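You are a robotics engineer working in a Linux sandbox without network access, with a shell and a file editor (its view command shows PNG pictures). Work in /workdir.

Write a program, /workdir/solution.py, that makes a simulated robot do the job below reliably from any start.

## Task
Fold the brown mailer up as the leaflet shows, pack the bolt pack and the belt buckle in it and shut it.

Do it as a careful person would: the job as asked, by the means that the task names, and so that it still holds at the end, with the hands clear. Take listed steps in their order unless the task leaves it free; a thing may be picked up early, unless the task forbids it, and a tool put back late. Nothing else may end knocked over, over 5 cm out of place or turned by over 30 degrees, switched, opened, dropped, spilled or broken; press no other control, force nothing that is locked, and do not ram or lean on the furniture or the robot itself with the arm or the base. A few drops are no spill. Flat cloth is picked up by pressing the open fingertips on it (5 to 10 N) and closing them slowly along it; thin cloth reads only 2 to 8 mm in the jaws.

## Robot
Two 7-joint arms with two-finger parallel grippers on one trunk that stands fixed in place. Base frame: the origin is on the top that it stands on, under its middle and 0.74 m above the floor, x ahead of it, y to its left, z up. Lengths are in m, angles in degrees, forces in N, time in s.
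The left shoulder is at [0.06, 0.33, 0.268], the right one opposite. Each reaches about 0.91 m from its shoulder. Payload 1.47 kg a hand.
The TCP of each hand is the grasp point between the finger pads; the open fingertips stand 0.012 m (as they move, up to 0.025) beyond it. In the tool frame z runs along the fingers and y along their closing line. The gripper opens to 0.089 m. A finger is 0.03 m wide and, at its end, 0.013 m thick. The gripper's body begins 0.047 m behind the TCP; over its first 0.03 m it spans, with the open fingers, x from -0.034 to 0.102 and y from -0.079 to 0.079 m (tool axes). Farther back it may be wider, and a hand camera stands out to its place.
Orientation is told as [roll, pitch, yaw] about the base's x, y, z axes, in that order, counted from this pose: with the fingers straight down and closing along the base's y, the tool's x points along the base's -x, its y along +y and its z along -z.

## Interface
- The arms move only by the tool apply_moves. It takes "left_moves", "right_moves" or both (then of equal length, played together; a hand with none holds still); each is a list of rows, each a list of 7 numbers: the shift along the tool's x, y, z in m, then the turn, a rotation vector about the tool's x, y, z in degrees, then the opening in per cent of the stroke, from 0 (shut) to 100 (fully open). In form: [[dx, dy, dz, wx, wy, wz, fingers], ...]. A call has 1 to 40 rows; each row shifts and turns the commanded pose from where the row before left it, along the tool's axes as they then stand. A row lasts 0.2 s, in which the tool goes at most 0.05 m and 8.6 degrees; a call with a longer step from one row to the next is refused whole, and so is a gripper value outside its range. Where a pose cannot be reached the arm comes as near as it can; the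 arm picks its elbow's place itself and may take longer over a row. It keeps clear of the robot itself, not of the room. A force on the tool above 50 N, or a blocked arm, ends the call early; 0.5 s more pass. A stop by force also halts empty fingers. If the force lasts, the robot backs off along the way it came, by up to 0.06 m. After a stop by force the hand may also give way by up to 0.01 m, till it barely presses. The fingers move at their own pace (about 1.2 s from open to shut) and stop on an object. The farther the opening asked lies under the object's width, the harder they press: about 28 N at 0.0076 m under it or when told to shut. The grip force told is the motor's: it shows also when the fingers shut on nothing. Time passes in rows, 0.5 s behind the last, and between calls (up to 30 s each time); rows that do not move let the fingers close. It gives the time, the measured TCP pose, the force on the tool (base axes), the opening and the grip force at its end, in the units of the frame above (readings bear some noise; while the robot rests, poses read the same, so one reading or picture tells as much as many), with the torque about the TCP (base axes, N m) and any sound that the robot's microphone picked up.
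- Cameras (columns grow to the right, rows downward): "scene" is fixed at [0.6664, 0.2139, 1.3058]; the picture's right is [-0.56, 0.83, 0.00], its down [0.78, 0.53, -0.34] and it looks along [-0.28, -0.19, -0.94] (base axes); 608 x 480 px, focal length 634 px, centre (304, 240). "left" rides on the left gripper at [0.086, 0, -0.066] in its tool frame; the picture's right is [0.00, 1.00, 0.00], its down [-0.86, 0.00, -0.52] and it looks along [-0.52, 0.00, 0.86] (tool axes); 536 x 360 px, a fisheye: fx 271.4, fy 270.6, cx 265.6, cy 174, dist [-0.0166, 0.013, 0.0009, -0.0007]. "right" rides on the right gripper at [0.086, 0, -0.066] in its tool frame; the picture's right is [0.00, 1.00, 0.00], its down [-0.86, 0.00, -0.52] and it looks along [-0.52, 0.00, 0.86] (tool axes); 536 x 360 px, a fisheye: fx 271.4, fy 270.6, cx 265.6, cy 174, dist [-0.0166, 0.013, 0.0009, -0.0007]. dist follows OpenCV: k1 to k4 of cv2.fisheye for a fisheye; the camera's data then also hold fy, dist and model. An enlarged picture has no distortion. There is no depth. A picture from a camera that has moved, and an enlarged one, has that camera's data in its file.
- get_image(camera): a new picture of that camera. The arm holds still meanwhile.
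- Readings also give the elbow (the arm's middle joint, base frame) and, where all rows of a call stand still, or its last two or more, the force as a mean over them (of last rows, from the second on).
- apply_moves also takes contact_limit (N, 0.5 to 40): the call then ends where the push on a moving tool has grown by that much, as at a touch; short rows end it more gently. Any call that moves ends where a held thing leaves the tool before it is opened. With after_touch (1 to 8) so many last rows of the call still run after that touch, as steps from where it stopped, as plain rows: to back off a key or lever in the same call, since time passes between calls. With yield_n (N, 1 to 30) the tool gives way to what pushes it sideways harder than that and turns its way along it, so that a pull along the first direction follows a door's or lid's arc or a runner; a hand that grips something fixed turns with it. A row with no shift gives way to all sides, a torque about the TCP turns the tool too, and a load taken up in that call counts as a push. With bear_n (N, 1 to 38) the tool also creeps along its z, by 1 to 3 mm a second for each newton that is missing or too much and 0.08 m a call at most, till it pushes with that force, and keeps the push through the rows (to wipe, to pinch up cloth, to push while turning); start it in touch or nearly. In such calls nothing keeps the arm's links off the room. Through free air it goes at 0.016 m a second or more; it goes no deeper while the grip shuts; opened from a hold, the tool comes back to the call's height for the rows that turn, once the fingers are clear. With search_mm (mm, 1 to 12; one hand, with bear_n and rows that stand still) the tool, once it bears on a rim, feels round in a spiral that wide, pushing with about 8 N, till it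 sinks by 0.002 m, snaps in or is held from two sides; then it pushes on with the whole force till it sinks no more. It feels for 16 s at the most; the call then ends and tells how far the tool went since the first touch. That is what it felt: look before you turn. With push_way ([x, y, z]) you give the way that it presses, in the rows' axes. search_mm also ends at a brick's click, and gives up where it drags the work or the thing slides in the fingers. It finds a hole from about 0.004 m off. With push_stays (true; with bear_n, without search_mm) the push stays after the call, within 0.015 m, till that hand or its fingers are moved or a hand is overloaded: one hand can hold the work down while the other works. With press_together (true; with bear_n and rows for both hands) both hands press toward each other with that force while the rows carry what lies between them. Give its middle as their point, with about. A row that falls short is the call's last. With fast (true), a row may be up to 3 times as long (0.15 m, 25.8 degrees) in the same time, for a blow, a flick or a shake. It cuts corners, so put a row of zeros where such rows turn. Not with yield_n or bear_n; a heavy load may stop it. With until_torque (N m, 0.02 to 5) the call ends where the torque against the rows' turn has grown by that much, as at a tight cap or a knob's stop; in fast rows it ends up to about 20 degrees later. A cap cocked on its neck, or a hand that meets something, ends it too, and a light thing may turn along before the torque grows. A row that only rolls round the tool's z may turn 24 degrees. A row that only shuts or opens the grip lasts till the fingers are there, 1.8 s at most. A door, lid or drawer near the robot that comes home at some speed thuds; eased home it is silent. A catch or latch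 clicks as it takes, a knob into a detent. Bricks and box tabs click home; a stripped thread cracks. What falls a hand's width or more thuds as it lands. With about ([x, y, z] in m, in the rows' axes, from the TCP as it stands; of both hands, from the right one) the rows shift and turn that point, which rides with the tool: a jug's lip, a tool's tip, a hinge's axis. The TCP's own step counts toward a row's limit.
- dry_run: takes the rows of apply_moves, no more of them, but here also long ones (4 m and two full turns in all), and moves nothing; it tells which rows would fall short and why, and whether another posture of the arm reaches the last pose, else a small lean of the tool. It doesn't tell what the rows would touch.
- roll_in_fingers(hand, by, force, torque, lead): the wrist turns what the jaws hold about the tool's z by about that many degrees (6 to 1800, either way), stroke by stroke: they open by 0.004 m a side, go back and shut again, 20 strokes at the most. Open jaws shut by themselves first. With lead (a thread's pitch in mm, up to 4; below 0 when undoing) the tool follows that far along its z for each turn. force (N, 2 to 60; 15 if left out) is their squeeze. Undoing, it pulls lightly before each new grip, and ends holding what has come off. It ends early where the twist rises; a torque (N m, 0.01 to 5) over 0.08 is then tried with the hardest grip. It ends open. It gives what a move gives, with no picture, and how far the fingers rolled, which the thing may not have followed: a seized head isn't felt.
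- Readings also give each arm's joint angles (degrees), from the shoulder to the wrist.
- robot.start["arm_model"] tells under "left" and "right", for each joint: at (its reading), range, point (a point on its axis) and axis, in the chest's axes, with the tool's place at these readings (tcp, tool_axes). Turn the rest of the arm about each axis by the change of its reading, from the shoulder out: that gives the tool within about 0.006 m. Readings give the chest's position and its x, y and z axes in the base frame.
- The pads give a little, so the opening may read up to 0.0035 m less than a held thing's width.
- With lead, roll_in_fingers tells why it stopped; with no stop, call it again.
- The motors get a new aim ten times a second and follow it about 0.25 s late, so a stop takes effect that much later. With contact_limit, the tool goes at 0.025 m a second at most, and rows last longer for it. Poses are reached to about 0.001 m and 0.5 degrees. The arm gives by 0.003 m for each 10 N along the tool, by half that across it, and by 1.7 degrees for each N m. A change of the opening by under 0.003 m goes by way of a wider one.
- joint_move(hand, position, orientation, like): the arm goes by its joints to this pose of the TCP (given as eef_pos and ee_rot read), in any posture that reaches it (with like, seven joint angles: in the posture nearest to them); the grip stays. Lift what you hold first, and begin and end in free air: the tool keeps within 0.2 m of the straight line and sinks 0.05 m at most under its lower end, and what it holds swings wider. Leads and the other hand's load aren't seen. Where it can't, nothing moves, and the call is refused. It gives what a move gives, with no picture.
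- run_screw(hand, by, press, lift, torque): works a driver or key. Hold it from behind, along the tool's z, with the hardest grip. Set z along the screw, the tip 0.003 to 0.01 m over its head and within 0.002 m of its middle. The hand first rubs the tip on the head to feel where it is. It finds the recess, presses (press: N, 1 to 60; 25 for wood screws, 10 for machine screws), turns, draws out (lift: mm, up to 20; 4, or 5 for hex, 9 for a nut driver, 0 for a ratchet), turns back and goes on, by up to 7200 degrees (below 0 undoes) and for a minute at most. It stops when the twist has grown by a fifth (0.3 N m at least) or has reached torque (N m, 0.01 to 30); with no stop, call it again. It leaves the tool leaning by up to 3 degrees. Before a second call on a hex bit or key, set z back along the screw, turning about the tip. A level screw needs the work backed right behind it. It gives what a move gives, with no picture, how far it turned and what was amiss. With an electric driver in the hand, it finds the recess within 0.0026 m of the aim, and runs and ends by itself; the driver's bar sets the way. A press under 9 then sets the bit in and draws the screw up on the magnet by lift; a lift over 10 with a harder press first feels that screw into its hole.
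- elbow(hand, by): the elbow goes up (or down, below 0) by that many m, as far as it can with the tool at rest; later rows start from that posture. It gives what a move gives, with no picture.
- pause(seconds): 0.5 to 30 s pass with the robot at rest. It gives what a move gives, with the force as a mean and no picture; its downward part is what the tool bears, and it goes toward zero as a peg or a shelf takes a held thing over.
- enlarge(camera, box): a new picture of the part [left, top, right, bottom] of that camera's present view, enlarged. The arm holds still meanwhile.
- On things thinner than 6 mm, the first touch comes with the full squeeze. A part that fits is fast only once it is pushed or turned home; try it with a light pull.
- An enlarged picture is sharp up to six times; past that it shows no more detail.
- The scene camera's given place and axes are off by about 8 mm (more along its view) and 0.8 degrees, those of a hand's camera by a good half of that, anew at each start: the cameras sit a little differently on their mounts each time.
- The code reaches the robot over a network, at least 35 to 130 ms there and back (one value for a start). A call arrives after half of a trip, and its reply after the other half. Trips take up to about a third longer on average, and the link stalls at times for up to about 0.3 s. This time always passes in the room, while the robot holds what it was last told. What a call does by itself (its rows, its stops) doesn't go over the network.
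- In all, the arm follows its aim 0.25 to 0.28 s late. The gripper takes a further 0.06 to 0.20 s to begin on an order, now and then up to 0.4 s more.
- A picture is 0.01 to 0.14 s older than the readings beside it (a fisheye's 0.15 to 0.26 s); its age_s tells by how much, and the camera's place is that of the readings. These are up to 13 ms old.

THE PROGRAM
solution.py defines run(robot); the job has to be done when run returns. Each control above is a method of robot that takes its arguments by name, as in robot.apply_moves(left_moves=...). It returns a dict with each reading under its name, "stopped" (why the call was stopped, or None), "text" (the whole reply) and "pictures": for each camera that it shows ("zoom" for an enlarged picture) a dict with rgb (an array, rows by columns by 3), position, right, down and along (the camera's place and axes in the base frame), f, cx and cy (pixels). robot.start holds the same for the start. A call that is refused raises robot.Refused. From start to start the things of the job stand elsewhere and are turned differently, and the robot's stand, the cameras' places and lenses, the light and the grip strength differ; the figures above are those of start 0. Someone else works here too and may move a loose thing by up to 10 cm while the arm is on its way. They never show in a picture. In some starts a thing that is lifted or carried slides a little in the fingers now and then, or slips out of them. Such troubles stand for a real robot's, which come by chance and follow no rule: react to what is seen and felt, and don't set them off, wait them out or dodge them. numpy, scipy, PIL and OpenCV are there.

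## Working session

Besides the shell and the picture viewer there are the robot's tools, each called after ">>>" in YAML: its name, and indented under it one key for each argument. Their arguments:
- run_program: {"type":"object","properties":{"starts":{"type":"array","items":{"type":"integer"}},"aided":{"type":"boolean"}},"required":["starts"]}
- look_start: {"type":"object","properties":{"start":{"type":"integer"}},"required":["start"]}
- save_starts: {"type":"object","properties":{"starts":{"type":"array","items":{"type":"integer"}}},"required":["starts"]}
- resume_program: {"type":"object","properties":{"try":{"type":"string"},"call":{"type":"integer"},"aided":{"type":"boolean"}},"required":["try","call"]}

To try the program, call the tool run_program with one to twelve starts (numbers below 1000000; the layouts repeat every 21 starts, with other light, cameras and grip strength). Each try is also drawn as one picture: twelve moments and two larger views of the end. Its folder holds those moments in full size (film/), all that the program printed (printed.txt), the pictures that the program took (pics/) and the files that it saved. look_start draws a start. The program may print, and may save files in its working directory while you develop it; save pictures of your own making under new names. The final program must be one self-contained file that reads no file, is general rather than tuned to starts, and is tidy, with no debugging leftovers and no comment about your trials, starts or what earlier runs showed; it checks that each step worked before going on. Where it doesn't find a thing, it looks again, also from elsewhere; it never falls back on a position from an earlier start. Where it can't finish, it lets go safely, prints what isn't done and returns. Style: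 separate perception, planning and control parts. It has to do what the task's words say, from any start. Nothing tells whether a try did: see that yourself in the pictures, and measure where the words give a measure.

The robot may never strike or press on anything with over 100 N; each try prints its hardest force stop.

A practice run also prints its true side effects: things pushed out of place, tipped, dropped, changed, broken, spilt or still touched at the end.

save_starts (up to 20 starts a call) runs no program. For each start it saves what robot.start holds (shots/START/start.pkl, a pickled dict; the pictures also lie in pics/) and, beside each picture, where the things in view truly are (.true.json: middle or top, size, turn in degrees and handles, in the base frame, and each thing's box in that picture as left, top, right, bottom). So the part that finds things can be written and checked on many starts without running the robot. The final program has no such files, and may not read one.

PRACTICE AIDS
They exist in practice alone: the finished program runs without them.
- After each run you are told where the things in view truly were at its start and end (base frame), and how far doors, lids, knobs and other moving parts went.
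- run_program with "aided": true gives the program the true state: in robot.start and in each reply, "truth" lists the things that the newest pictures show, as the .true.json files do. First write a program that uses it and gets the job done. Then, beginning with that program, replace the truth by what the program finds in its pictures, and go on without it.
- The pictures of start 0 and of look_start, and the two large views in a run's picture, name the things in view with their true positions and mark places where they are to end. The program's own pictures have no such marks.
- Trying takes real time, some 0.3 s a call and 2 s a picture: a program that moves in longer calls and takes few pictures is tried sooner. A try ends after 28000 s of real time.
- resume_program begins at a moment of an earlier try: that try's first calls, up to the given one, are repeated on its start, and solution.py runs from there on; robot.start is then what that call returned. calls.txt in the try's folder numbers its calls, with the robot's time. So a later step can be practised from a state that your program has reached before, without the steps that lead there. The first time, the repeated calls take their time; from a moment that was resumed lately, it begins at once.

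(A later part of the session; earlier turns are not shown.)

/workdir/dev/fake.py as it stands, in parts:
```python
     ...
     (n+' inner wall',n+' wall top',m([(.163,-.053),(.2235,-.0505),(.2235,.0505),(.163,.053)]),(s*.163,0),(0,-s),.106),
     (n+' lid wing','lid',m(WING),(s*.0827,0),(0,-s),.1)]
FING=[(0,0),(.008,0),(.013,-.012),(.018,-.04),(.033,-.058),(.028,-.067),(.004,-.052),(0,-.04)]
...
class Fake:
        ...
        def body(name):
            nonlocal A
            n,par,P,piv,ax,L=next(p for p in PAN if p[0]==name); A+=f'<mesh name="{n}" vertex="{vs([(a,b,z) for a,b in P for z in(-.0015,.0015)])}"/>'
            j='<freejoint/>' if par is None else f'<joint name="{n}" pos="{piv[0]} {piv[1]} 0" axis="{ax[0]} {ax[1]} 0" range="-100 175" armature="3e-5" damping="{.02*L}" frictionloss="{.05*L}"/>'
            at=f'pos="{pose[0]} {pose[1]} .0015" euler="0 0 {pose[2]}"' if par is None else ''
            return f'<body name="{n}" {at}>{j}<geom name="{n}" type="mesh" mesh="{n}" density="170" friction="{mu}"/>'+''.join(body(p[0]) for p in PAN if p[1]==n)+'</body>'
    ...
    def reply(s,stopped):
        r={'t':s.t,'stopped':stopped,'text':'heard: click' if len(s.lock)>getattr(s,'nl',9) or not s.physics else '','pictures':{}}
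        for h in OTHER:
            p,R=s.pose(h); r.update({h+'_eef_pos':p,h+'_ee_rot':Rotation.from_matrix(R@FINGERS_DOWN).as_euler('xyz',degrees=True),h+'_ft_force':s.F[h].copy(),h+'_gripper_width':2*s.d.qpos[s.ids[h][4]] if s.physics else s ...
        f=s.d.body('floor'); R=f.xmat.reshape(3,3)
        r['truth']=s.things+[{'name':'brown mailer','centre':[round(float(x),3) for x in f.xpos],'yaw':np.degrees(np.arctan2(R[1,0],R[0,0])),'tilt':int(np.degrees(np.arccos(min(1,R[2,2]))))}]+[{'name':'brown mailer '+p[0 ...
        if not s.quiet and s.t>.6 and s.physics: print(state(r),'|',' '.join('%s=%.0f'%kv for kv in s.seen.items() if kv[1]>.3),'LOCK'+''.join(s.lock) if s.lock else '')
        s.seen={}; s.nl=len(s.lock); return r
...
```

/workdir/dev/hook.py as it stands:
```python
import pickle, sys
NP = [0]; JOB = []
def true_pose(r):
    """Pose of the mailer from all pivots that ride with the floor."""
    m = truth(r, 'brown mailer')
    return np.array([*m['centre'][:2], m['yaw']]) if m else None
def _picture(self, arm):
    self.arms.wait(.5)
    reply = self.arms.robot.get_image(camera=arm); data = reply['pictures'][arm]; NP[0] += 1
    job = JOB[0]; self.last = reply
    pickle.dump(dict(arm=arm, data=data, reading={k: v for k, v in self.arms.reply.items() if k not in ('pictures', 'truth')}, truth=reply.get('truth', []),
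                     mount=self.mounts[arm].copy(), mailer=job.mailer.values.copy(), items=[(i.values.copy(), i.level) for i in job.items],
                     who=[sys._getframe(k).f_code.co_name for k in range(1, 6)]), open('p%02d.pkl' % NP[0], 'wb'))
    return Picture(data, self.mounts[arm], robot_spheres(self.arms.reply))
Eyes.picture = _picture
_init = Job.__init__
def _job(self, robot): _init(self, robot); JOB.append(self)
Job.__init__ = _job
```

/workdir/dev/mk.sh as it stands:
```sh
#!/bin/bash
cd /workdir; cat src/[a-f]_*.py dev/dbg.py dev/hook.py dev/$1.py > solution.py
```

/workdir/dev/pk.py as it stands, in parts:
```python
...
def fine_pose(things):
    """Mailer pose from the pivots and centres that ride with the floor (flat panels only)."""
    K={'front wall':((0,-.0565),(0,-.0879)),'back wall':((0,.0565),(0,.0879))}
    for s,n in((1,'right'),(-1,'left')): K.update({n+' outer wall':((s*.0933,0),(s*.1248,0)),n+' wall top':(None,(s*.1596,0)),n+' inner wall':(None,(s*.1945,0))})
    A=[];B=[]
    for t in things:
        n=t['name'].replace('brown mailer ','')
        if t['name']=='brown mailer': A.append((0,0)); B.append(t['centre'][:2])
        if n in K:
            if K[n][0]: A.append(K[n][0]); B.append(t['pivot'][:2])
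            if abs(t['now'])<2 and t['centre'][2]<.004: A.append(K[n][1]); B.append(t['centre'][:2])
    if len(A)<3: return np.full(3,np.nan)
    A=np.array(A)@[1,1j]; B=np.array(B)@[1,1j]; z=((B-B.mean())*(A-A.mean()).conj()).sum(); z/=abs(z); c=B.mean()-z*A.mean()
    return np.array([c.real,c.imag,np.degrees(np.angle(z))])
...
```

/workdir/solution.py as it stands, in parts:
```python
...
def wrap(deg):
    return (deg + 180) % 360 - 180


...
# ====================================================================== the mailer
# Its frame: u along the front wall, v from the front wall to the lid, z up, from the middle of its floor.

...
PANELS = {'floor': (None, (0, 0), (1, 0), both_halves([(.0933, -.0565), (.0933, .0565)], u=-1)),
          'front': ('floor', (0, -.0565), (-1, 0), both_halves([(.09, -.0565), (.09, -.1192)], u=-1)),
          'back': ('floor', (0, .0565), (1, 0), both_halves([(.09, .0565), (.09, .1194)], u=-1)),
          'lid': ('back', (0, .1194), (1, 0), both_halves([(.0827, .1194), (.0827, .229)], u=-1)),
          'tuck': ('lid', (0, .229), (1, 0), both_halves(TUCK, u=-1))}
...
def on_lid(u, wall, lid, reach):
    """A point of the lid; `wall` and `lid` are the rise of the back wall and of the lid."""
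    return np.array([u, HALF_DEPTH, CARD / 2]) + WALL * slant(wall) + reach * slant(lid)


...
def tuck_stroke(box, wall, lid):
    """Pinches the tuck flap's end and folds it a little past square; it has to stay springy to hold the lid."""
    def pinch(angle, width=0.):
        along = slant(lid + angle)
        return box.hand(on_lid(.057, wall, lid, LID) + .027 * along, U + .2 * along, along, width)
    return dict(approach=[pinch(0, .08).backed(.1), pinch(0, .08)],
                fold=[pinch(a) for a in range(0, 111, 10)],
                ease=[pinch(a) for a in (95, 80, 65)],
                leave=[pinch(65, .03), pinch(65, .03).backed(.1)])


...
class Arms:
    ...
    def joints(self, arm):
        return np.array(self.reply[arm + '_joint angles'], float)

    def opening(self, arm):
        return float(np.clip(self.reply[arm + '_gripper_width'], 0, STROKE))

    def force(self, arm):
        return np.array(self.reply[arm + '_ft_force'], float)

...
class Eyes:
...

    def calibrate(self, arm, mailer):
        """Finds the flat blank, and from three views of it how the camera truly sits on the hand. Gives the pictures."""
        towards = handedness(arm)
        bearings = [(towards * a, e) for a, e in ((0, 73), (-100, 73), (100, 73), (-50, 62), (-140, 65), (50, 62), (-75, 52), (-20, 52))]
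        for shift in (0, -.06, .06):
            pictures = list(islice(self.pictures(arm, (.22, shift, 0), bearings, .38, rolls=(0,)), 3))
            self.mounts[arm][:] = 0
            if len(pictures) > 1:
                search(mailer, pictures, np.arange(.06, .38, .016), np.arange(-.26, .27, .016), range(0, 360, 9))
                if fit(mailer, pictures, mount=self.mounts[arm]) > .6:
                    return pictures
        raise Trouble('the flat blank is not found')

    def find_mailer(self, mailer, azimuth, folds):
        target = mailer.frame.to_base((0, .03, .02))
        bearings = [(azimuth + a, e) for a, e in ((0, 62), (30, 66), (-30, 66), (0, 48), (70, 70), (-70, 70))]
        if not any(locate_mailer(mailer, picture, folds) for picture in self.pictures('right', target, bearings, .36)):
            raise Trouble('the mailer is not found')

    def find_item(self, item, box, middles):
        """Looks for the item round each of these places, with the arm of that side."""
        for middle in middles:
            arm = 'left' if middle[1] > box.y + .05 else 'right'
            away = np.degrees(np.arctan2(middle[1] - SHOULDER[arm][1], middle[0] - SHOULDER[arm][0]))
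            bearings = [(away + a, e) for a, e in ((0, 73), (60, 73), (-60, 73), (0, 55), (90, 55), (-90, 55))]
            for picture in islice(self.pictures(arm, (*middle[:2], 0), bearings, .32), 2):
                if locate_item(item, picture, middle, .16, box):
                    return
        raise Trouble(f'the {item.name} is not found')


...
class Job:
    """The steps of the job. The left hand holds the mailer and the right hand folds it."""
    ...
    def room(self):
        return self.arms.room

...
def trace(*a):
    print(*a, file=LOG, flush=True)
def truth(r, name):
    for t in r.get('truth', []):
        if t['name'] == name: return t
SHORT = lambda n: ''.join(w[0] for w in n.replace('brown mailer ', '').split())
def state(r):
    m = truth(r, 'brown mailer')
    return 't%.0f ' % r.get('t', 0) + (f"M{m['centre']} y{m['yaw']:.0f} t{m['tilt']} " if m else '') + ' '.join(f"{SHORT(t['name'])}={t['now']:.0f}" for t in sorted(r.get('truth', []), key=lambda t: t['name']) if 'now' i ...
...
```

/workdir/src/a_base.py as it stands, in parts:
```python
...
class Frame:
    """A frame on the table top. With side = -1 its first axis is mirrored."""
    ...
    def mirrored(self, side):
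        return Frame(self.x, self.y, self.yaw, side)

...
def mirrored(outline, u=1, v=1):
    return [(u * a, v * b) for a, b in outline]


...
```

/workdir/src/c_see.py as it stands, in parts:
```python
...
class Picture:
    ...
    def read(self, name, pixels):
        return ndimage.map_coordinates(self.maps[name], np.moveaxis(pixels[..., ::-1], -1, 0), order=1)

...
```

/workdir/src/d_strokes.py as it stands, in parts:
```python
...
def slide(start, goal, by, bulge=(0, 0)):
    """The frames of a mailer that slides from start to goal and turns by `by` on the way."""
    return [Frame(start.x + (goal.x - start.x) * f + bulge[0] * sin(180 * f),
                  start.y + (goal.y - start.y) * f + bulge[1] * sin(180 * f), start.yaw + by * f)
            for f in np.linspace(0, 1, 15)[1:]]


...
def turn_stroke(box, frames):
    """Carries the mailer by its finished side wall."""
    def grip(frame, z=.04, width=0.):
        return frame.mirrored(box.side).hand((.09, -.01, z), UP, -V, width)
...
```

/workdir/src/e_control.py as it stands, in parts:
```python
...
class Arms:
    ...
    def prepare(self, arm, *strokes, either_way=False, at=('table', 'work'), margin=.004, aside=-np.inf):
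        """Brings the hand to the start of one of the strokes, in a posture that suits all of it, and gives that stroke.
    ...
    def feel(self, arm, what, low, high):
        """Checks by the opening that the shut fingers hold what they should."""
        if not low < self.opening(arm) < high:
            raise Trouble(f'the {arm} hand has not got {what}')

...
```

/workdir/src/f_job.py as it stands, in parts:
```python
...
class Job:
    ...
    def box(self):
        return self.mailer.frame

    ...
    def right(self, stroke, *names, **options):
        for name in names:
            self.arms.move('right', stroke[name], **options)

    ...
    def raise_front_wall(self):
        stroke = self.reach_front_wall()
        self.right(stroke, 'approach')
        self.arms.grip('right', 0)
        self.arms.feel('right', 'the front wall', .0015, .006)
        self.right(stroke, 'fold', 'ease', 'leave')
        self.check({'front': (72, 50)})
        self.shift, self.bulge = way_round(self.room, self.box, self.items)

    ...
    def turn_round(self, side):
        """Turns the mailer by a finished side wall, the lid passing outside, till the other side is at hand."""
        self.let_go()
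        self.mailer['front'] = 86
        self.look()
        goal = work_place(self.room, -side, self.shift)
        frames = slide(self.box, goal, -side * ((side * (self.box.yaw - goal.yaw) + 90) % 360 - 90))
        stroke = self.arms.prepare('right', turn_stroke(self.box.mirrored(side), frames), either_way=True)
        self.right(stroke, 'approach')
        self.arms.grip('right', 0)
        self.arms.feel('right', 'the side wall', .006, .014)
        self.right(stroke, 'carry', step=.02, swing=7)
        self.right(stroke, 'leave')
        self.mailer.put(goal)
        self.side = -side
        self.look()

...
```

```bash
cd /workdir; python3 - <<'E'
s=open('src/f_job.py').read()
old=s[s.index("        frames = slide(self.box, goal, -side *"):s.index("        self.right(stroke, 'approach')\n        self.arms.grip('right', 0)\n        self.arms.feel('right', 'the side wall'")]
new='''        goal = Frame(max(goal.x, .26), goal.y, goal.yaw)
        frames = slide(self.box, goal, -side * ((side * (self.box.yaw - goal.yaw) + 90) % 360 - 90))
        stroke = self.arms.prepare('right', turn_stroke(self.box.mirrored(side), frames), either_way=True)
'''
s=s.replace(old,new)
open('src/f_job.py','w').write(s)
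E
export OMP_NUM_THREADS=1 OPENBLAS_NUM_THREADS=1; time timeout 570 python3 dev/t19.py "[1,3,6,7,8,11,12,13,15,16,17,18,19,20]"
```

```text
1 t=573 cpu=29 gap=0.009 -picturr0 -picturr0 -picturr0 -picturr0 shift 0 (0.06, -0.02) PICK r 0 -pickl0 -pickr0 -pickl0 -pickl0 -pickl0 -pickl0 -pickl0 -pickl0 pick:l=8 PICK l -25 -lay_dol0 -lay_dol0 -lay_dol0 -lay_dol0 -lay_dol0 -lay_dol0 -lay_dol0 lay_down:l=12 PICK l 0 The mailer is folded, packed and shut.
3 t=910 cpu=49 gap=0.013 shift 0 (0.06, -0.02) PICK r 0 -pickl0 -pickr0 -pickl0 -pickl0 -pickl0 -pickl0 -pickl0 -pickl0 -pickl0 -pickl0 pick:l=13 PICK l 40 -lay_dol0 lay_down:l=13 -pickl0 -pickr0 -pickl0 -pickl0 -pickl0 -pickl0 -pickl0 PICK l 25 -lay_dol0 -pickl0 -pickr0 -pickl0 -pickl0 -pickl0 -pickl0 -pickl0 PICK l 25 -lay_dol0 -pickl0 -pickr0 -pickl0 -pickl0 -pickl0 -pickl0 -pickl0 PICK l 25 -lay_dol0 -pickl0 -pickr0 -pickl0 -pickl0 -pickl0 -pickl0 -pickl0 PICK l 25 -lay_dol0 -pickl0 -pickr0 -pickl0 -pickl0 -pickl0 -pickl0 -pickl0 PICK l 25 -lay_dol0 Trouble in packing the belt buckle: the belt buckle does not come to lie in the mailer
-pickl0 -pickr0 -pickl0 -pickl0 -pickl0 -pickl0 -pickl0 PICK l 25 -lay_dol0 -p
6 t=566 cpu=26 gap=0.011 -picturr0 -picturr0 -picturr0 -picturr0 -picturr0 shift 0 (0.06, -0.02) -pickr0 PICK r 0 -pickl0 -pickr0 -pickl0 -pickl0 -pickl0 -pickl0 -pickl0 -pickl0 -pickl0 -pickl0 -pickl0 -pickl0 pick:l=12 PICK l -40 -lay_dol0 -lay_dol0 -lay_dol0 -lay_dol0 -lay_dol0 -lay_dol0 -lay_dol0 -lay_dol0 -lay_dol0 -lay_dol0 lay_down:l=10 pick:l=13 PICK l 0 The mailer is folded, packed and shut.
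7 t=574 cpu=21 gap=0.020 -picturr0 -picturr0 -picturr0 -picturr0 shift 0 (0.06, -0.02) PICK r 0 -pickl0 -pickr0 -pickl0 -pickl0 -pickl0 -pickl0 pick:l=12 PICK l 25 PICK l 0 The mailer is folded, packed and shut.
8 t=565 cpu=18 gap=0.020 -picturr0 -picturr0 -picturr0 -picturr0 shift 0 (0.06, -0.02) PICK r 0 -pickl0 -pickr0 -pickl0 -pickl0 -pickl0 -pickl0 -pickl0 -pickl0 -pickl0 PICK l -25 -lay_dol0 PICK l 0 The mailer is folded, packed and shut.
11 t=390 cpu=16 gap=0.020 shift 0 (0.06, -0.02) -pickr0 -pickr0 -pickl0 -pickl0 -pickr0 -pickr0 -pickr0 -pickr0 -pickr0 -pickr0 -pickr0 -pickr0 -pickr0 -pickr0 -pickr0 -pickr0 -pickr0 -pickr0 -pickr0 -pickr0 Trouble in packing the bolt pack: the bolt pack is out of reach
-pickr0 -pickr0 -pickl0 -pickl0 -pickr0 -pickr0 -pickr0 -pickr0 -pickr0 -pickr0 -pickr0 -pickr0 -pickr0 -pickr0 -pickr0 -pickr0 -pickr0 -pickr0 -pickr0 -pickr0 Trouble in packing the bolt pack: the bolt pack is out of reach
-pickr0 -pickr0 -pickl0 -pickl0 -pickr0 -pickr0 -pickr0 -pickr0 -pickr0 -pickr0 -pickr0 -pickr0 -pickr0 -pickr0 -pickr0 -pickr0 -pickr0 -pickr0 -pickr0 -pickr0 Trouble in packing the bolt pack: the bolt pack is out of reach
Not do
12 t=568 cpu=85 gap=0.013 shift 0 (0.06, -0.02) -pickr14 -pickr0 -pickl0 -pickl0 -pickr17 -pickr0 -pickr15 -pickr0 -pickr0 PICK r 25 -lay_dor0 -lay_dor0 -lay_dor0 -lay_dor0 PICK r 0 pick:l=13 PICK l 0 The mailer is folded, packed and shut.
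13 t=527 cpu=15 gap=0.019 shift 0.04 (0.03, -0.05) PICK r 0 PICK l 0 The mailer is folded, packed and shut.
15 t=528 cpu=20 gap=0.020 -picturr0 shift 0 (0.06, -0.02) PICK r 0 PICK l 0 The mailer is folded, packed and shut.
16 t=546 cpu=28 gap=0.020 shift 0 (0.06, -0.02) PICK r 0 PICK l 0 The mailer is folded, packed and shut.
17 t=767 cpu=47 gap=0.020 shift 0.04 (0.06, -0.02) -pickr0 -pickr0 -pickl0 -pickl0 -pickr0 -pickr0 -pickr0 -pickr0 -pickr0 -pickr0 -pickr0 -pickr0 pick:r=14 PICK r 40 lay_down:r=10 -pickr0 -pickr0 -pickl0 -pickl0 -pickr0 -pickr0 -pickr0 -pickr0 -pickr0 -pickr0 -pickr0 -pickr0 pick:r=10 PICK r 40 lay_down:r=10 -pickr0 -pickr0 -pickl0 -pickl0 -pickr0 -pickr0 -pickr0 -pickr0 -pickr0 -pickr0 -pickr0 -pickr0 pick:r=10 PICK r 40 lay_down:r=10 -pickr0 -pickr0 -pickl0 -pickl0 -pickr0 -pickr0 -pickr0 -pickr0 -pickr0 -pickr0 -pickr0 -pickr0 pick:r=10 PICK r 40 lay_down:r=10 -pickr0 -pickr0 -pickl0 -pickl0 -pickr0 -pickr0 -pickr0 -pickr0 -pickr0 -pickr0 -pickr0 -pickr0 pick:r=10 PICK r 40 lay_down:r=10 -pickr0 -pickr0 -pickl0 -
18 t=567 cpu=21 gap=0.016 -picturr0 -picturr0 -picturr0 -picturr0 shift 0 (0.06, -0.02) PICK r 0 -pickl0 -pickr0 -pickl0 -pickl0 -pickl0 -pickl0 -pickl0 -pickl0 PICK l -25 -lay_dol0 PICK l 0 The mailer is folded, packed and shut.
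19 t=542 cpu=18 gap=0.009 shift 0 (0.06, -0.02) pick:r=8 PICK r 0 PICK l 0 The mailer is folded, packed and shut.
20 t=532 cpu=22 gap=0.009 shift 0 (0.06, 0.01) -pickr0 -pickr0 pick:l=9 PICK l 0 PICK l 0 The mailer is folded, packed and shut.
real	3m37.888s
user	6m34.013s
sys	0m16.651s
```

```bash
cd /workdir; cat >> dev/hook.py <<'E'
def _wrap(cls, name, after):
    f = getattr(cls, name)
    def g(self, *a, **k):
        try: out = f(self, *a, **k)
        except BaseException as e:
            after(self, a, k, e); raise
        after(self, a, k, out); return out
    setattr(cls, name, g)
def _caller(n=3):
    f = sys._getframe(n); names = []
    while f and len(names) < 2:
        if f.f_code.co_name not in ('g', 'right', 'grip', '<genexpr>'): names.append(f.f_code.co_name)
        f = f.f_back
    return '<'.join(names)
NC = [0]; LAST = ['']
def _note(self, a, k, out):
    r = self.reply; NC[0] += 1
    if r['stopped']: trace('   STOP', r['stopped'][:160])
    for l in r['text'].splitlines():
        if 'heard' in l: trace('   ', l[:100])
_wrap(Arms, 'note', _note)
def _changes(r):
    now = dict(w.split('=') for w in state(r).split() if '=' in w); old = LAST[0] or {}
    if not now: return ''
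    LAST[0] = {**old, **now}; m = truth(r, 'brown mailer')
    return (f"M{m['centre'][0]:.3f},{m['centre'][1]:.3f},{m['yaw']:.0f}" + (f" tilt{m['tilt']}" if m['tilt'] else '') if m else '') + ' ' + ' '.join(f'{k}={v}' for k, v in now.items() if abs(float(v) - float(old.get(k, 0))) > 1)
def _move(self, a, k, out):
    arm = a[0]; r = self.reply
    trace('  t%.0f %s %s %s F%s w%.4f %s %s' % (r['t'], arm[0], _caller(), sys._getframe(2).f_locals.get('name', '') if sys._getframe(2).f_code.co_name == 'right' else '', np.round(self.force(arm)).astype(int), self.opening(arm), _changes(r), out if out else ''))
_wrap(Arms, 'move', _move)
def _prepare(self, a, k, out):
    trace('  t%.0f %s prepare %s' % (self.reply['t'], a[0][0], _caller()), out if isinstance(out, BaseException) else np.round(self.joints(a[0])).astype(int))
_wrap(Arms, 'prepare', _prepare)
KEY = lambda k: SHORT({'front': 'front wall', 'back': 'back wall', 'tuck': 'tuck flap'}.get(k, k)) if isinstance(k, str) else ('r' if k[1] > 0 else 'l') + SHORT({'outer': 'outer wall', 'top': 'wall top', 'inner': 'inner wall', 'wing': 'lid wing'}.get(k[0], k[0]))
def _found(self, a, k, out):
    M = a[0] if isinstance(a[0], Mailer) else a[1]; r = self.last; T = true_pose(r); tr = {SHORT(t['name']): t['now'] for t in r.get('truth', []) if 'now' in t and 'mailer' in t['name']}
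    trace(' SEEN p%02d' % NP[0], M.values[:3].round(4), 'err', None if T is None else np.r_[(M.values[:2] - T[:2]) * 1000, wrap(M.values[2] - T[2])].round(1),
          ' '.join('%s=%.0f/%s' % (KEY(k), M[k], '%.0f' % tr[KEY(k)] if KEY(k) in tr else '?') for k in PANELS if k != 'floor' and (M[k] or abs(tr.get(KEY(k), 0)) > 2)), out if isinstance(out, BaseException) else '')
_wrap(Eyes, 'find_mailer', _found); _wrap(Eyes, 'calibrate', _found)
def _item(self, a, k, out):
    it = a[0]; t = truth(self.last, it.name)
    trace(' SEEN p%02d' % NP[0], it.name, it.values.round(4), it.level, 'err', t and np.r_[(it.values[:2] - t['centre'][:2]) * 1000, wrap(it.values[2] - t['yaw'])].round(1), out or '')
_wrap(Eyes, 'find_item', _item)
_fit = fit
def fit(body, pictures, folds=(), mount=None):
    q = _fit(body, pictures, folds, mount); trace('   fit p%02d %s %.2f' % (NP[0], body.name, q), '' if mount is None else (mount * 1000).round(1)); return q
_steps = Job.steps; STOP = [99]; FIRST = [0]
def steps(self):
    def logged(i, name, step):
        def f(*a):
            trace('STEP %d %s t%.0f' % (i, name, self.arms.reply['t']), 'room %.3f %.3f' % (self.room.front, self.room.end) if i == 1 else '')
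            pickle.dump(dict(t=self.arms.reply['t'], mailer=self.mailer.values, items=[(it.values, it.level) for it in self.items], room=(self.room.front, self.room.end), mounts=self.eyes.mounts,
                             shift=self.shift, bulge=self.bulge, side=self.side, aim={h: (a.p, a.R, a.width) for h, a in self.arms.aim.items()},
                             hold=self.hold and (self.hold.args[0].__dict__, self.hold.keywords)), open('s%02d_%d.pkl' % (i, self.arms.reply['t']), 'wb'))
            try: step(*a)
            except BaseException as e: trace('TROUBLE', repr(e)); raise
        return f
    return [(name, logged(i, name, step), *a) for i, (name, step, *a) in enumerate(_steps(self))][FIRST[0]:STOP[0]]
Job.steps = steps
E
echo "STOP[0] = 11" > dev/e13.py; bash dev/mk.sh e13; python3 -c "import ast;ast.parse(open('solution.py').read())"
```

```text
(no output)
```

>>> run_program:
  starts: [14,3,9,0]
  aided: true

```text
start 14: the program ran to its end; ended at 498 s after 218 calls; force stops 0; side effects: none; picture: runs/040_start14/film.png
truly, at the start (base frame, m): brown mailer middle [0.216, 0.062, 0.002], turned 71.0 degrees; bolt pack middle [0.129, -0.211, 0.009], turned -74.0 degrees; brown mailer inside top [0.213, 0.063, 0.003], turned 71.0 degrees; belt buckle middle [0.263, 0.376, 0.011], turned 87.0 degrees; brown mailer front wall middle [0.299, 0.033, 0.002], turned to 0.0 degrees (shut 90.0, open 0.0); brown mailer left front ear middle [0.261, -0.075, 0.002], turned to -0.0 degrees (shut 90.0, open 0.0); brown mailer right front ear middle [0.336, 0.142, 0.002], turned to -0.0 degrees (shut 90.0, open 0.0); brown mailer left outer wall middle [0.175, -0.056, 0.002], turned to -0.0 degrees (shut 90.0, open 0.0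); brown mailer left wall top middle [0.164, -0.089, 0.002], turned to 0.0 degrees (shut 90.0, open 0.0); brown mailer left inner wall middle [0.153, -0.122, 0.002], turned to 0.0 degrees (shut 90.0, open 0.0); brown mailer right outer wall middle [0.257, 0.18, 0.002], turned to -0.0 degrees (shut 90.0, open 0.0); brown mailer right inner wall middle [0.28, 0.245, 0.002], turned to 0.0 degrees (shut 90.0, open 0.0); brown mailer right wall top middle [0.269, 0.213, 0.002], turned to 0.0 degrees (shut 90.0, open 0.0); brown mailer back wall middle [0.133, 0.091, 0.002], turned to -0.0 degrees (shut 90.0, open 0.0); brown mailer left back ear middle [0.097, -0.018, 0.002], turned to 0.0 degrees (shut 90.0, open 0.0); brown mailer right back ear middle [0.172, 0.199, 0.002], turned to 0.0 degrees (shut 90.0, open 0.0)
truly, at the end (base frame, m): brown mailer middle [0.281, -0.083, 0.002], turned 147.0 degrees; bolt pack middle [0.129, -0.211, 0.009], turned -74.0 degrees; brown mailer inside top [0.278, -0.087, 0.003], turned 147.0 degrees; belt buckle middle [0.263, 0.376, 0.011], turned 87.0 degrees; brown mailer left lid wing middle [0.302, -0.203, 0.118], turned to 86.1 degrees (shut 90.0, open 0.0); brown mailer left back ear middle [0.337, -0.162, 0.034], turned to 89.5 degrees (shut 90.0, open 0.0); brown mailer left wall top middle [0.356, -0.132, 0.065], turned to 86.9 degrees (shut 90.0, open 0.0); brown mailer left outer wall middle [0.359, -0.134, 0.033], turned to 89.5 degrees (shut 90.0, open 0.0); brown mailer left inner wall middle [0.353, -0.13, 0.034], turned to 92.4 degrees (shut 90.0, open 0.0); memory key middle [0.28, -0.419, 0.014], turned 82.0 degrees; brown mailer left front ear middle [0.373, -0.106, 0.032], turned to 89.5 degrees (shut 90.0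, open 0.0); brown mailer lid middle [0.224, -0.171, 0.101], turned to -42.1 degrees (shut 90.0, open 0.0); brown mailer tuck flap middle [0.205, -0.199, 0.164], turned to 61.3 degrees (shut 90.0, open 0.0); brown mailer back wall middle [0.248, -0.133, 0.033], turned to 83.8 degrees (shut 90.0, open 0.0); switch slider middle [0.205, -0.419, 0.017], turned 102.0 degrees; brown mailer front wall middle [0.312, -0.036, 0.033], turned to 89.4 degrees (shut 90.0, open 0.0)
truly, parts that move: brown mailer front wall turns from 90 (shut) to 0 (open) degrees: 0 at the start, 0 to 130.1 on the way, 89.4 at the end; brown mailer left front ear turns from 90 (shut) to 0 (open) degrees: -0 at the start, -0 to 153.5 on the way, 89.5 at the end; brown mailer right front ear turns from 90 (shut) to 0 (open) degrees: -0 at the start, -0 to 153.3 on the way, 89.5 at the end; brown mailer left outer wall turns from 90 (shut) to 0 (open) degrees: -0 at the start, -0.7 to 90.4 on the way, 89.5 at the end; brown mailer left wall top turns from 90 (shut) to 0 (open) degrees: 0 at the start, 0 to 97.2 on the way, 86.9 at the end; brown mailer left inner wall turns from 90 (shut) to 0 (open) degrees: 0 at the start, 0 to 110.1 on the way, 92.4 at the end; brown mailer right outer wall turns from 90 (shut) to 0 (open) degrees: -0 at the start, -0 to 90.4 on the way, 89.6 at the end; brown mailer right inner wall turns from 90 (shut) to 0 (open) degrees: 0 at the start, 0 to 110.2 on the way, 98.7 at the end
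Trouble in folding the first wing: the right hand has not got the wing on the lid
Trouble in folding the first wing: the right hand has not got the wing
Trouble in folding the first wing: the right hand has not got the wing
Not done: folding the first wing, turning the mailer back.

start 3: the program ran to its end; ended at 95 s after 65 calls; force stops 0; side effects: none; picture: runs/040_start3/film.png
truly, at the start (base frame, m): brown mailer middle [0.167, -0.101, 0.002], turned 119.0 degrees; bolt pack middle [0.244, -0.44, 0.009], turned -138.0 degrees; brown mailer inside top [0.163, -0.103, 0.003], turned 119.0 degrees; belt buckle middle [0.114, 0.23, 0.011], turned 22.0 degrees; push rivet middle [0.01, -0.677, 0.017], turned -90.0 degrees; heater key middle [0.085, -0.685, 0.014], turned 78.0 degrees; push rivet middle [0.01, -0.633, 0.017], turned -90.0 degrees; switch slider middle [0.155, -0.685, 0.017], turned 90.0 degrees; fan key middle [0.085, -0.627, 0.014], turned 74.0 degrees; rivet block middle [0.01, -0.655, 0.009], turned 90.0 degrees; switch slider middle [0.155, -0.627, 0.017], turned 96.0 degrees; memory key middle [0.23, -0.685, 0.014], turned 90.0 degrees; relay middle [0.085, -0.57, 0.008], turned 90.0 degrees; circuit board middle [0.0, -0.9, 0.021], turned 90.0 degrees; switch slider middle [0.155, -0.569, 0.017], turned 102.0 degrees; memory key middle [0.23, -0.627, 0.014], turned 86.0 degrees
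truly, at the end (base frame, m): brown mailer middle [0.167, -0.101, 0.002], turned 119.0 degrees; bolt pack middle [0.244, -0.44, 0.009], turned -138.0 degrees; brown mailer inside top [0.163, -0.103, 0.003], turned 119.0 degrees; belt buckle middle [0.114, 0.23, 0.011], turned 22.0 degrees; brown mailer front wall middle [0.244, -0.058, 0.002], turned to 0.0 degrees (shut 90.0, open 0.0); brown mailer right front ear middle [0.187, 0.041, 0.002], turned to -0.0 degrees (shut 90.0, open 0.0); brown mailer right outer wall middle [0.106, 0.008, 0.002], turned to -0.0 degrees (shut 90.0, open 0.0); brown mailer right wall top middle [0.089, 0.039, 0.002], turned to 0.0 degrees (shut 90.0, open 0.0); brown mailer left front ear middle [0.299, -0.159, 0.002], turned to -0.0 degrees (shut 90.0, open 0.0); brown mailer back wall middle [0.09, -0.144, 0.002], turned to -0.0 degrees (shut 90.0, open 0.0); brown mailer right inner wall middle [0.072, 0.068, 0.002], turned to 0.0 degrees (shut 90.0, open 0.0); brown mailer right back ear middle [0.035, -0.043, 0.002], turned to 0.0 degrees (shut 90.0, open 0.0); brown mailer left outer wall middle [0.228, -0.21, 0.002], turned to -0.0 degrees (shut 90.0, open 0.0); brown mailer left wall top middle [0.245, -0.241, 0.002], turned to 0.0 degrees (shut 90.0, open 0.0); brown mailer left back ear middle [0.147, -0.244, 0.002], turned to 0.0 degrees (shut 90.0, open 0.0); brown mailer left inner wall middle [0.261, -0.271, 0.002], turned to 0.0 degrees (shut 90.0, open 0.0)
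truly, parts that move: brown mailer left inner wall turns from 90 (shut) to 0 (open) degrees: 0 at the start, 0 to 0 on the way, 0 at the end; brown mailer left wall top turns from 90 (shut) to 0 (open) degrees: 0 at the start, 0 to 0 on the way, 0 at the end; brown mailer left front ear turns from 90 (shut) to 0 (open) degrees: -0 at the start, -0 to -0 on the way, -0 at the end; brown mailer left outer wall turns from 90 (shut) to 0 (open) degrees: -0 at the start, -0 to -0 on the way, -0 at the end; brown mailer left back ear turns from 90 (shut) to 0 (open) degrees: 0 at the start, 0 to 0 on the way, 0 at the end; brown mailer front wall turns from 90 (shut) to 0 (open) degrees: 0 at the start, 0 to 0 on the way, 0 at the end; brown mailer left lid wing turns from 90 (shut) to 0 (open) degrees: 0 at the start, 0 to 0 on the way, 0 at the end; brown mailer back wall turns from 90 (shut) to 0 (open) degrees: -0 at the start, -0 to -0 on the way, -0 at the end
Trouble in looking round: the left arm was stopped on its way: stopped (left hand): the arm was blocked (upper arm on something outside); the commanded pose is now the measured one
Trouble in looking round: the flat blank is not found
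Trouble in looking round: the right arm was stopped on its way: stopped (left hand): the arm was blocked (upper arm on something outside); the commanded pose is now the measured one
Not done: looking round, folding the front wall, folding the back wall, folding the first ears, locking the first side wall, turning the mailer round, folding the second ears, locking the second side wall, folding the tuck flap, folding the first wing, turning the mailer back.

start 9: the program ran to its end; ended at 482 s after 278 calls; force stops 0; side effects: none; picture: runs/040_start9/film.png
truly, at the start (base frame, m): brown mailer middle [0.216, 0.113, 0.002], turned 118.0 degrees; bolt pack middle [0.195, -0.317, 0.009], turned 159.0 degrees; brown mailer inside top [0.212, 0.111, 0.003], turned 118.0 degrees; belt buckle middle [0.274, 0.394, 0.011], turned 89.0 degrees; brown mailer left front ear middle [0.346, 0.051, 0.002], turned to -0.0 degrees (shut 90.0, open 0.0); brown mailer left inner wall middle [0.306, -0.059, 0.002], turned to 0.0 degrees (shut 90.0, open 0.0); brown mailer left wall top middle [0.29, -0.029, 0.002], turned to 0.0 degrees (shut 90.0, open 0.0); brown mailer left outer wall middle [0.274, 0.002, 0.002], turned to -0.0 degrees (shut 90.0, open 0.0); brown mailer front wall middle [0.294, 0.153, 0.002], turned to 0.0 degrees (shut 90.0, open 0.0); brown mailer right front ear middle [0.24, 0.255, 0.002], turned to -0.0 degrees (shut 90.0, open 0.0); brown mailer left back ear middle [0.192, -0.029, 0.002], turned to 0.0 degrees (shut 90.0, open 0.0)
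truly, at the end (base frame, m): brown mailer middle [0.294, 0.069, 0.002], turned 74.0 degrees; bolt pack middle [0.195, -0.317, 0.009], turned 159.0 degrees; brown mailer inside top [0.29, 0.07, 0.003], turned 74.0 degrees; belt buckle middle [0.274, 0.394, 0.011], turned 89.0 degrees; brown mailer back wall middle [0.209, 0.092, 0.002], turned to -0.0 degrees (shut 90.0, open 0.0); brown mailer front wall middle [0.378, 0.045, 0.002], turned to 0.0 degrees (shut 90.0, open 0.0); brown mailer left outer wall middle [0.26, -0.052, 0.002], turned to 0.0 degrees (shut 90.0, open 0.0); brown mailer left back ear middle [0.18, -0.019, 0.002], turned to 0.0 degrees (shut 90.0, open 0.0); brown mailer right outer wall middle [0.327, 0.189, 0.002], turned to 0.0 degrees (shut 90.0, open 0.0); brown mailer left front ear middle [0.346, -0.065, 0.002], turned to 0.0 degrees (shut 90.0, open 0.0); brown mailer left wall top middle [0.251, -0.085, 0.002], turned to 0.0 degrees (shut 90.0, open 0.0); brown mailer right back ear middle [0.241, 0.203, 0.002], turned to 0.0 degrees (shut 90.0, open 0.0); brown mailer right front ear middle [0.408, 0.156, 0.002], turned to 0.0 degrees (shut 90.0, open 0.0); brown mailer lid middle [0.126, 0.115, 0.002], turned to 0.0 degrees (shut 90.0, open 0.0); brown mailer right wall top middle [0.337, 0.223, 0.002], turned to -0.0 degrees (shut 90.0, open 0.0); brown mailer left inner wall middle [0.242, -0.118, 0.002], turned to -0.0 degrees (shut 90.0, open 0.0)
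truly, parts that move: brown mailer left front ear turns from 90 (shut) to 0 (open) degrees: -0 at the start, -0 to -0 on the way, 0 at the end; brown mailer left inner wall turns from 90 (shut) to 0 (open) degrees: 0 at the start, 0 to 0 on the way, -0 at the end; brown mailer left wall top turns from 90 (shut) to 0 (open) degrees: 0 at the start, 0 to 0 on the way, 0 at the end; brown mailer left outer wall turns from 90 (shut) to 0 (open) degrees: -0 at the start, -0 to 0.1 on the way, 0 at the end; brown mailer front wall turns from 90 (shut) to 0 (open) degrees: 0 at the start, 0 to 0 on the way, 0 at the end; brown mailer right front ear turns from 90 (shut) to 0 (open) degrees: -0 at the start, -0 to -0 on the way, 0 at the end; brown mailer left back ear turns from 90 (shut) to 0 (open) degrees: 0 at the start, 0 to 0 on the way, 0 at the end; brown mailer left lid wing turns from 90 (shut) to 0 (open) degrees: 0 at the start, 0 to 0.1 on the way, 0.1 at the end
Trouble in folding the front wall: the blank does not follow the fingers
Trouble in folding the front wall: the blank does not follow the fingers
Trouble in folding the front wall: the blank does not follow the fingers
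Not done: folding the front wall, folding the back wall, folding the first ears, locking the first side wall, turning the mailer round, folding the second ears, locking the second side wall, folding the tuck flap, folding the first wing, turning the mailer back.

start 0: the program ran to its end; ended at 572 s after 241 calls; force stops 0; side effects: none; picture: runs/040_start0/film.png
truly, at the start (base frame, m): brown mailer middle [0.248, 0.014, 0.002], turned 83.0 degrees; bolt pack middle [0.282, -0.283, 0.009], turned -139.0 degrees; brown mailer inside top [0.244, 0.014, 0.003], turned 83.0 degrees; belt buckle middle [0.248, 0.325, 0.011], turned 23.0 degrees; brown mailer left front ear middle [0.32, -0.111, 0.002], turned to -0.0 degrees (shut 90.0, open 0.0); brown mailer front wall middle [0.335, 0.003, 0.002], turned to 0.0 degrees (shut 90.0, open 0.0); brown mailer right front ear middle [0.347, 0.118, 0.002], turned to -0.0 degrees (shut 90.0, open 0.0); brown mailer right inner wall middle [0.27, 0.207, 0.002], turned to 0.0 degrees (shut 90.0, open 0.0); brown mailer left wall top middle [0.229, -0.145, 0.002], turned to 0.0 degrees (shut 90.0, open 0.0); brown mailer left outer wall middle [0.233, -0.11, 0.002], turned to -0.0 degrees (shut 90.0, open 0.0); brown mailer left inner wall middle [0.225, -0.179, 0.002], turned to 0.0 degrees (shut 90.0, open 0.0); brown mailer right wall top middle [0.266, 0.172, 0.002], turned to 0.0 degrees (shut 90.0, open 0.0); brown mailer right outer wall middle [0.262, 0.138, 0.002], turned to -0.0 degrees (shut 90.0, open 0.0); brown mailer right back ear middle [0.175, 0.138, 0.002], turned to 0.0 degrees (shut 90.0, open 0.0); brown mailer left back ear middle [0.148, -0.09, 0.002], turned to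 0.0 degrees (shut 90.0, open 0.0); brown mailer back wall middle [0.16, 0.024, 0.002], turned to -0.0 degrees (shut 90.0, open 0.0)
truly, at the end (base frame, m): brown mailer middle [0.291, -0.051, 0.002], turned -60.0 degrees; bolt pack middle [0.276, -0.216, 0.009], turned -151.0 degrees; brown mailer inside top [0.295, -0.049, 0.003], turned -60.0 degrees; belt buckle middle [0.248, 0.325, 0.011], turned 23.0 degrees; brown mailer tuck flap middle [0.407, 0.017, 0.167], turned to 61.8 degrees (shut 90.0, open 0.0); brown mailer right lid wing middle [0.433, -0.09, 0.103], turned to 1.1 degrees (shut 90.0, open 0.0); brown mailer lid middle [0.38, 0.001, 0.102], turned to -40.0 degrees (shut 90.0, open 0.0); brown mailer right wall top middle [0.337, -0.128, 0.065], turned to 78.7 degrees (shut 90.0, open 0.0); brown mailer left lid wing middle [0.328, 0.06, 0.119], turned to 103.1 degrees (shut 90.0, open 0.0); brown mailer right inner wall middle [0.335, -0.125, 0.035], turned to 100.5 degrees (shut 90.0, open 0.0); brown mailer right outer wall middle [0.338, -0.131, 0.033], turned to 89.6 degrees (shut 90.0, open 0.0); brown mailer right back ear middle [0.366, -0.111, 0.034], turned to 89.5 degrees (shut 90.0, open 0.0); brown mailer right front ear middle [0.309, -0.144, 0.032], turned to 89.5 degrees (shut 90.0, open 0.0); brown mailer back wall middle [0.343, -0.02, 0.033], turned to 84.0 degrees (shut 90.0, open 0.0); brown mailer front wall middle [0.242, -0.079, 0.033], turned to 90.0 degrees (shut 90.0, open 0.0); brown mailer left wall top middle [0.246, 0.027, 0.065], turned to 87.0 degrees (shut 90.0, open 0.0)
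truly, parts that move: brown mailer left front ear turns from 90 (shut) to 0 (open) degrees: -0 at the start, -0 to 150.7 on the way, 89.5 at the end; brown mailer front wall turns from 90 (shut) to 0 (open) degrees: 0 at the start, -1.4 to 128.9 on the way, 90 at the end; brown mailer right front ear turns from 90 (shut) to 0 (open) degrees: -0 at the start, -0 to 159 on the way, 89.5 at the end; brown mailer right inner wall turns from 90 (shut) to 0 (open) degrees: 0 at the start, 0 to 110.3 on the way, 100.5 at the end; brown mailer left wall top turns from 90 (shut) to 0 (open) degrees: 0 at the start, 0 to 92.7 on the way, 87 at the end; brown mailer left outer wall turns from 90 (shut) to 0 (open) degrees: -0 at the start, -0.6 to 90.4 on the way, 89.6 at the end; brown mailer left inner wall turns from 90 (shut) to 0 (open) degrees: 0 at the start, 0 to 110.1 on the way, 92.3 at the end; brown mailer right wall top turns from 90 (shut) to 0 (open) degrees: 0 at the start, 0 to 83.8 on the way, 78.7 at the end
The mailer is folded, packed and shut.
```

```bash
cd /workdir; cat runs/040_start3/log.txt | cut -c1-200; echo; head -70 runs/040_start9/log.txt | cut -c1-160
```

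```text
STEP 0 looking round t0 
  t6 r prepare pictures<survey [ 36 -52  11 145  31  69 128]
  t9 r prepare pictures<calibrate [ 50 -38   0 139   0  79  50]
  t13 r prepare pictures<calibrate [ 28 -31  28 130  14  78 150]
  t14 r prepare pictures<calibrate the right arm finds no way to its work
  t17 r prepare pictures<calibrate [ 35  -3  31 108   2  74  95]
  t22 r prepare pictures<calibrate [ 49 -19  15 124   5  74 -38]
   fit p05 mailer 0.79 [ 1.9  2.4  0.1  1.2 -5.6  1.4]
 SEEN p05 [  0.1652  -0.1013 119.0228] err [-1.8 -0.3  0. ]  
  t33 r prepare park<survey [ 10 -17 -12 128  -4  68  -1]
  t39 l prepare pictures<calibrate [ -8 -53  38 137  30  90  17]
  t43 l prepare pictures<calibrate [ -4 -46  48 128  32  87 131]
  t46 l prepare pictures<calibrate [-23 -10  85 106  10  75  59]
   STOP stopped (left hand): the arm was blocked (upper arm on something outside); the commanded pose is now the measured one
  t52 l prepare pictures<calibrate the left arm was stopped on its way: stopped (left hand): the arm was blocked (upper arm on something outside); the commanded pose is now the measured one
 SEEN p08 [  0.1652  -0.1013 119.0228] err [-1.8 -0.3  0. ]  the left arm was stopped on its way: stopped (left hand): the arm was blocked (upper arm on something outside); the commanded pose is now t
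TROUBLE Trouble('the left arm was stopped on its way: stopped (left hand): the arm was blocked (upper arm on something outside); the commanded pose is now the measured one')
STEP 0 looking round t52 
  t52 r prepare pictures<survey the right arm finds no way to its work
  t61 r prepare pictures<survey the right arm finds no way to its work
  t67 r prepare pictures<survey [  78  -50  -74  152   23   56 -108]
  t68 r prepare pictures<calibrate the right arm finds no way to its work
  t68 r prepare pictures<calibrate the right arm finds no way to its work
  t74 r prepare pictures<calibrate [ 64 -21 -24 126   0  84  42]
  t75 r prepare pictures<calibrate the right arm finds no way to its work
  t75 r prepare pictures<calibrate the right arm finds no way to its work
  t75 r prepare pictures<calibrate the right arm finds no way to its work
  t75 r prepare pictures<calibrate the right arm finds no way to its work
  t75 r prepare pictures<calibrate the right arm finds no way to its work
  t75 r prepare pictures<calibrate the right arm finds no way to its work
  t75 r prepare pictures<calibrate the right arm finds no way to its work
  t75 r prepare pictures<calibrate the right arm finds no way to its work
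  t75 r prepare pictures<calibrate the right arm finds no way to its work
  t75 r prepare pictures<calibrate the right arm finds no way to its work
  t75 r prepare pictures<calibrate the right arm finds no way to its work
  t75 r prepare pictures<calibrate the right arm finds no way to its work
  t75 r prepare pictures<calibrate the right arm finds no way to its work
  t75 r prepare pictures<calibrate the right arm finds no way to its work
  t77 r prepare pictures<calibrate [ 63 -15 -27 121   4  86  37]
  t78 r prepare pictures<calibrate the right arm finds no way to its work
  t78 r prepare pictures<calibrate the right arm finds no way to its work
  t78 r prepare pictures<calibrate the right arm finds no way to its work
  t78 r prepare pictures<calibrate the right arm finds no way to its work
  t78 r prepare pictures<calibrate the right arm finds no way to its work
  t78 r prepare pictures<calibrate the right arm finds no way to its work
  t89 r prepare pictures<calibrate the right arm finds no way to its work
  t89 r prepare pictures<calibrate the right arm finds no way to its work
  t89 r prepare pictures<calibrate the right arm finds no way to its work
  t89 r prepare pictures<calibrate the right arm finds no way to its work
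  t89 r prepare pictures<calibrate the right arm finds no way to its work
  t89 r prepare pictures<calibrate the right arm finds no way to its work
  t89 r prepare pictures<calibrate the right arm finds no way to its work
  t89 r prepare pictures<calibrate the right arm finds no way to its work
 SEEN p11 [  0.1652  -0.1013 119.0228] err [-1.8 -0.3  0. ]  the flat blank is not found
TROUBLE Trouble('the flat blank is not found')
STEP 0 looking round t89 
  t89 r prepare pictures<survey the right arm finds no way to its work
   STOP stopped (left hand): the arm was blocked (upper arm on something outside); the commanded pose is now the measured one
  t95 r prepare pictures<survey the right arm was stopped on its way: stopped (left hand): the arm was blocked (upper arm on something outside); the commanded pose is now the measured one
TROUBLE Trouble('the right arm was stopped on its way: stopped (left hand): the arm was blocked (upper arm on something outside); the commanded pose is now the measured one')

STEP 0 looking round t0 
  t4 r prepare pictures<survey [ -82   82  124  150  -24   63 -119]
  t10 r prepare pictures<calibrate [-78  50 145 137 -26  88  79]
  t16 r prepare pictures<calibrate [ -1 -44  46 129  30  86 133]
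  t19 r prepare pictures<calibrate [  9  -1  58 106   1  74  66]
  t23 r prepare pictures<calibrate [ 28 -22  33 124  12  75 -45]
   fit p05 mailer 0.83 [ 4.2 -0.1 -2.3 -5.9 -0.7 -0.1]
 SEEN p05 [  0.2166   0.1134 117.5208] err [ 0.6  0.4 -0.5]  
  t32 r prepare park<survey [ -9 -16   4 128   1  68  -6]
  t35 l prepare pictures<calibrate [ 38 -39   9 139   6  80  44]
  t39 l prepare pictures<calibrate [ 14 -35  38 130  21  80 143]
  t43 l prepare pictures<calibrate [ 25   0  42 106   0  74  67]
  t47 l prepare pictures<calibrate [ 45 -19  19 124   6  74 -40]
   fit p09 mailer 0.82 [ 0.2  2.  -7.  -4.1 -1.3  1.7]
 SEEN p09 [  0.2173   0.1123 117.5079] err [ 1.3 -0.7 -0.5]  
  t56 l prepare park<survey [  6 -16  -9 128  -3  68  -2]
  t59 r prepare pictures<find_item [  10  -34  -24  145   -1   87 -103]
   fit p10 bolt pack 0.92 
 SEEN p10 bolt pack [  0.1956  -0.3168 158.8841] 0.0 err [ 0.6  0.2 -0.1] 
  t64 l prepare pictures<find_item [  14  -35  -27  145   -3   88 -101]
   fit p11 belt buckle 0.82 
 SEEN p11 belt buckle [ 0.2744  0.3975 90.2447] 0.0 err [0.4 3.5 1.2] 
  t69 l prepare park<survey [  4 -16  -8 128  -2  68  -2]
STEP 1 folding the front wall t69 room 0.369 0.541
  t71 r prepare pictures<find_mailer [  34   -5   -8  129   43   78 -127]
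   fit p12 mailer 0.85 
   fit p12 mailer 0.85 
 SEEN p12 [  0.2163   0.1132 117.5011] err [ 0.3  0.2 -0.5] fw=0/0 
  t77 r prepare drag<reach_front_wall [ 67   6   7 127  -1  47  47]
  t79 r drag<reach_front_wall approach F[0 0 1] w0.0889  
   STOP stopped in row 4 (right hand): the force on the tool changed by as much as was asked; the commanded pose now lies on the row's line, as far along as the
  t81 r drag<reach_front_wall  F[1 0 0] w0.0889  True
  t85 r drag<reach_front_wall  F[-3  0  6] w0.0890  
  t87 r drag<reach_front_wall  F[0 0 0] w0.0888  
  t88 r prepare pictures<find_mailer [ 62 -11 -10 119  10  70  93]
   fit p13 mailer 0.00 
   fit p13 mailer 0.13 
   fit p13 mailer 0.92 
   fit p13 mailer 0.92 
 SEEN p13 [ 0.2867  0.0937 98.5763] err [ 0.7 -0.3 -0.4] fw=1/0 
  t92 r prepare drag<reach_front_wall [ 67   7  -2 126   0  47  56]
  t94 r drag<reach_front_wall approach F[ 0 -1  0] w0.0888  
   STOP stopped in row 4 (right hand): the force on the tool changed by as much as was asked; the commanded pose now lies on the row's line, as far along as the
  t95 r drag<reach_front_wall  F[0 0 0] w0.0888  True
  t100 r drag<reach_front_wall  F[-2 -1  9] w0.0890  
  t101 r drag<reach_front_wall  F[-1  0  0] w0.0888  
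  t103 r prepare pictures<find_mailer [ 68  -8 -19 116   9  71  92]
   fit p14 mailer 0.00 
   fit p14 mailer 0.12 
   fit p14 mailer 0.92 
   fit p14 mailer 0.92 
 SEEN p14 [ 0.292   0.0914 95.7113] err [ 1.   0.4 -0.3] fw=2/0 
  t107 r prepare drag<reach_front_wall [ 74   7 -10 126   2  48  58]
  t109 r drag<reach_front_wall approach F[ 0 -1  0] w0.0888  
   STOP stopped in row 4 (right hand): the force on the tool changed by as much as was asked; the commanded pose now lies on the row's line, as far along as the
  t110 r drag<reach_front_wall  F[ 0 -1  1] w0.0888  True
  t114 r drag<reach_front_wall  F[1 2 6] w0.0890  
  t116 r drag<reach_front_wall  F[0 1 1] w0.0888  
  t117 r prepare pictures<find_mailer [ 77  -9 -27 116   7  71  93]
   fit p15 mailer 0.10 
   fit p15 mailer 0.11 
   fit p15 mailer 0.92 
   fit p15 mailer 0.92 
 SEEN p15 [ 0.2929  0.0905 94.6521] err [ 0.9  0.5 -0.3] fw=3/0 
  t121 r prepare drag<reach_front_wall [ 82   7 -18 126   3  47  58]
  t123 r drag<reach_front_wall approach F[-1  0  1] w0.0888  
   STOP stopped in row 4 (right hand): the force on the tool changed by as much as was asked; the commanded pose now lies on the row's line, as far along as the
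  t125 r drag<reach_front_wall  F[1 0 0] w0.0888  True
  t129 r drag<reach_front_wall  F[0 1 4] w0.0888  
  t130 r drag<reach_front_wall  F[0 0 0] w0.0888  
```

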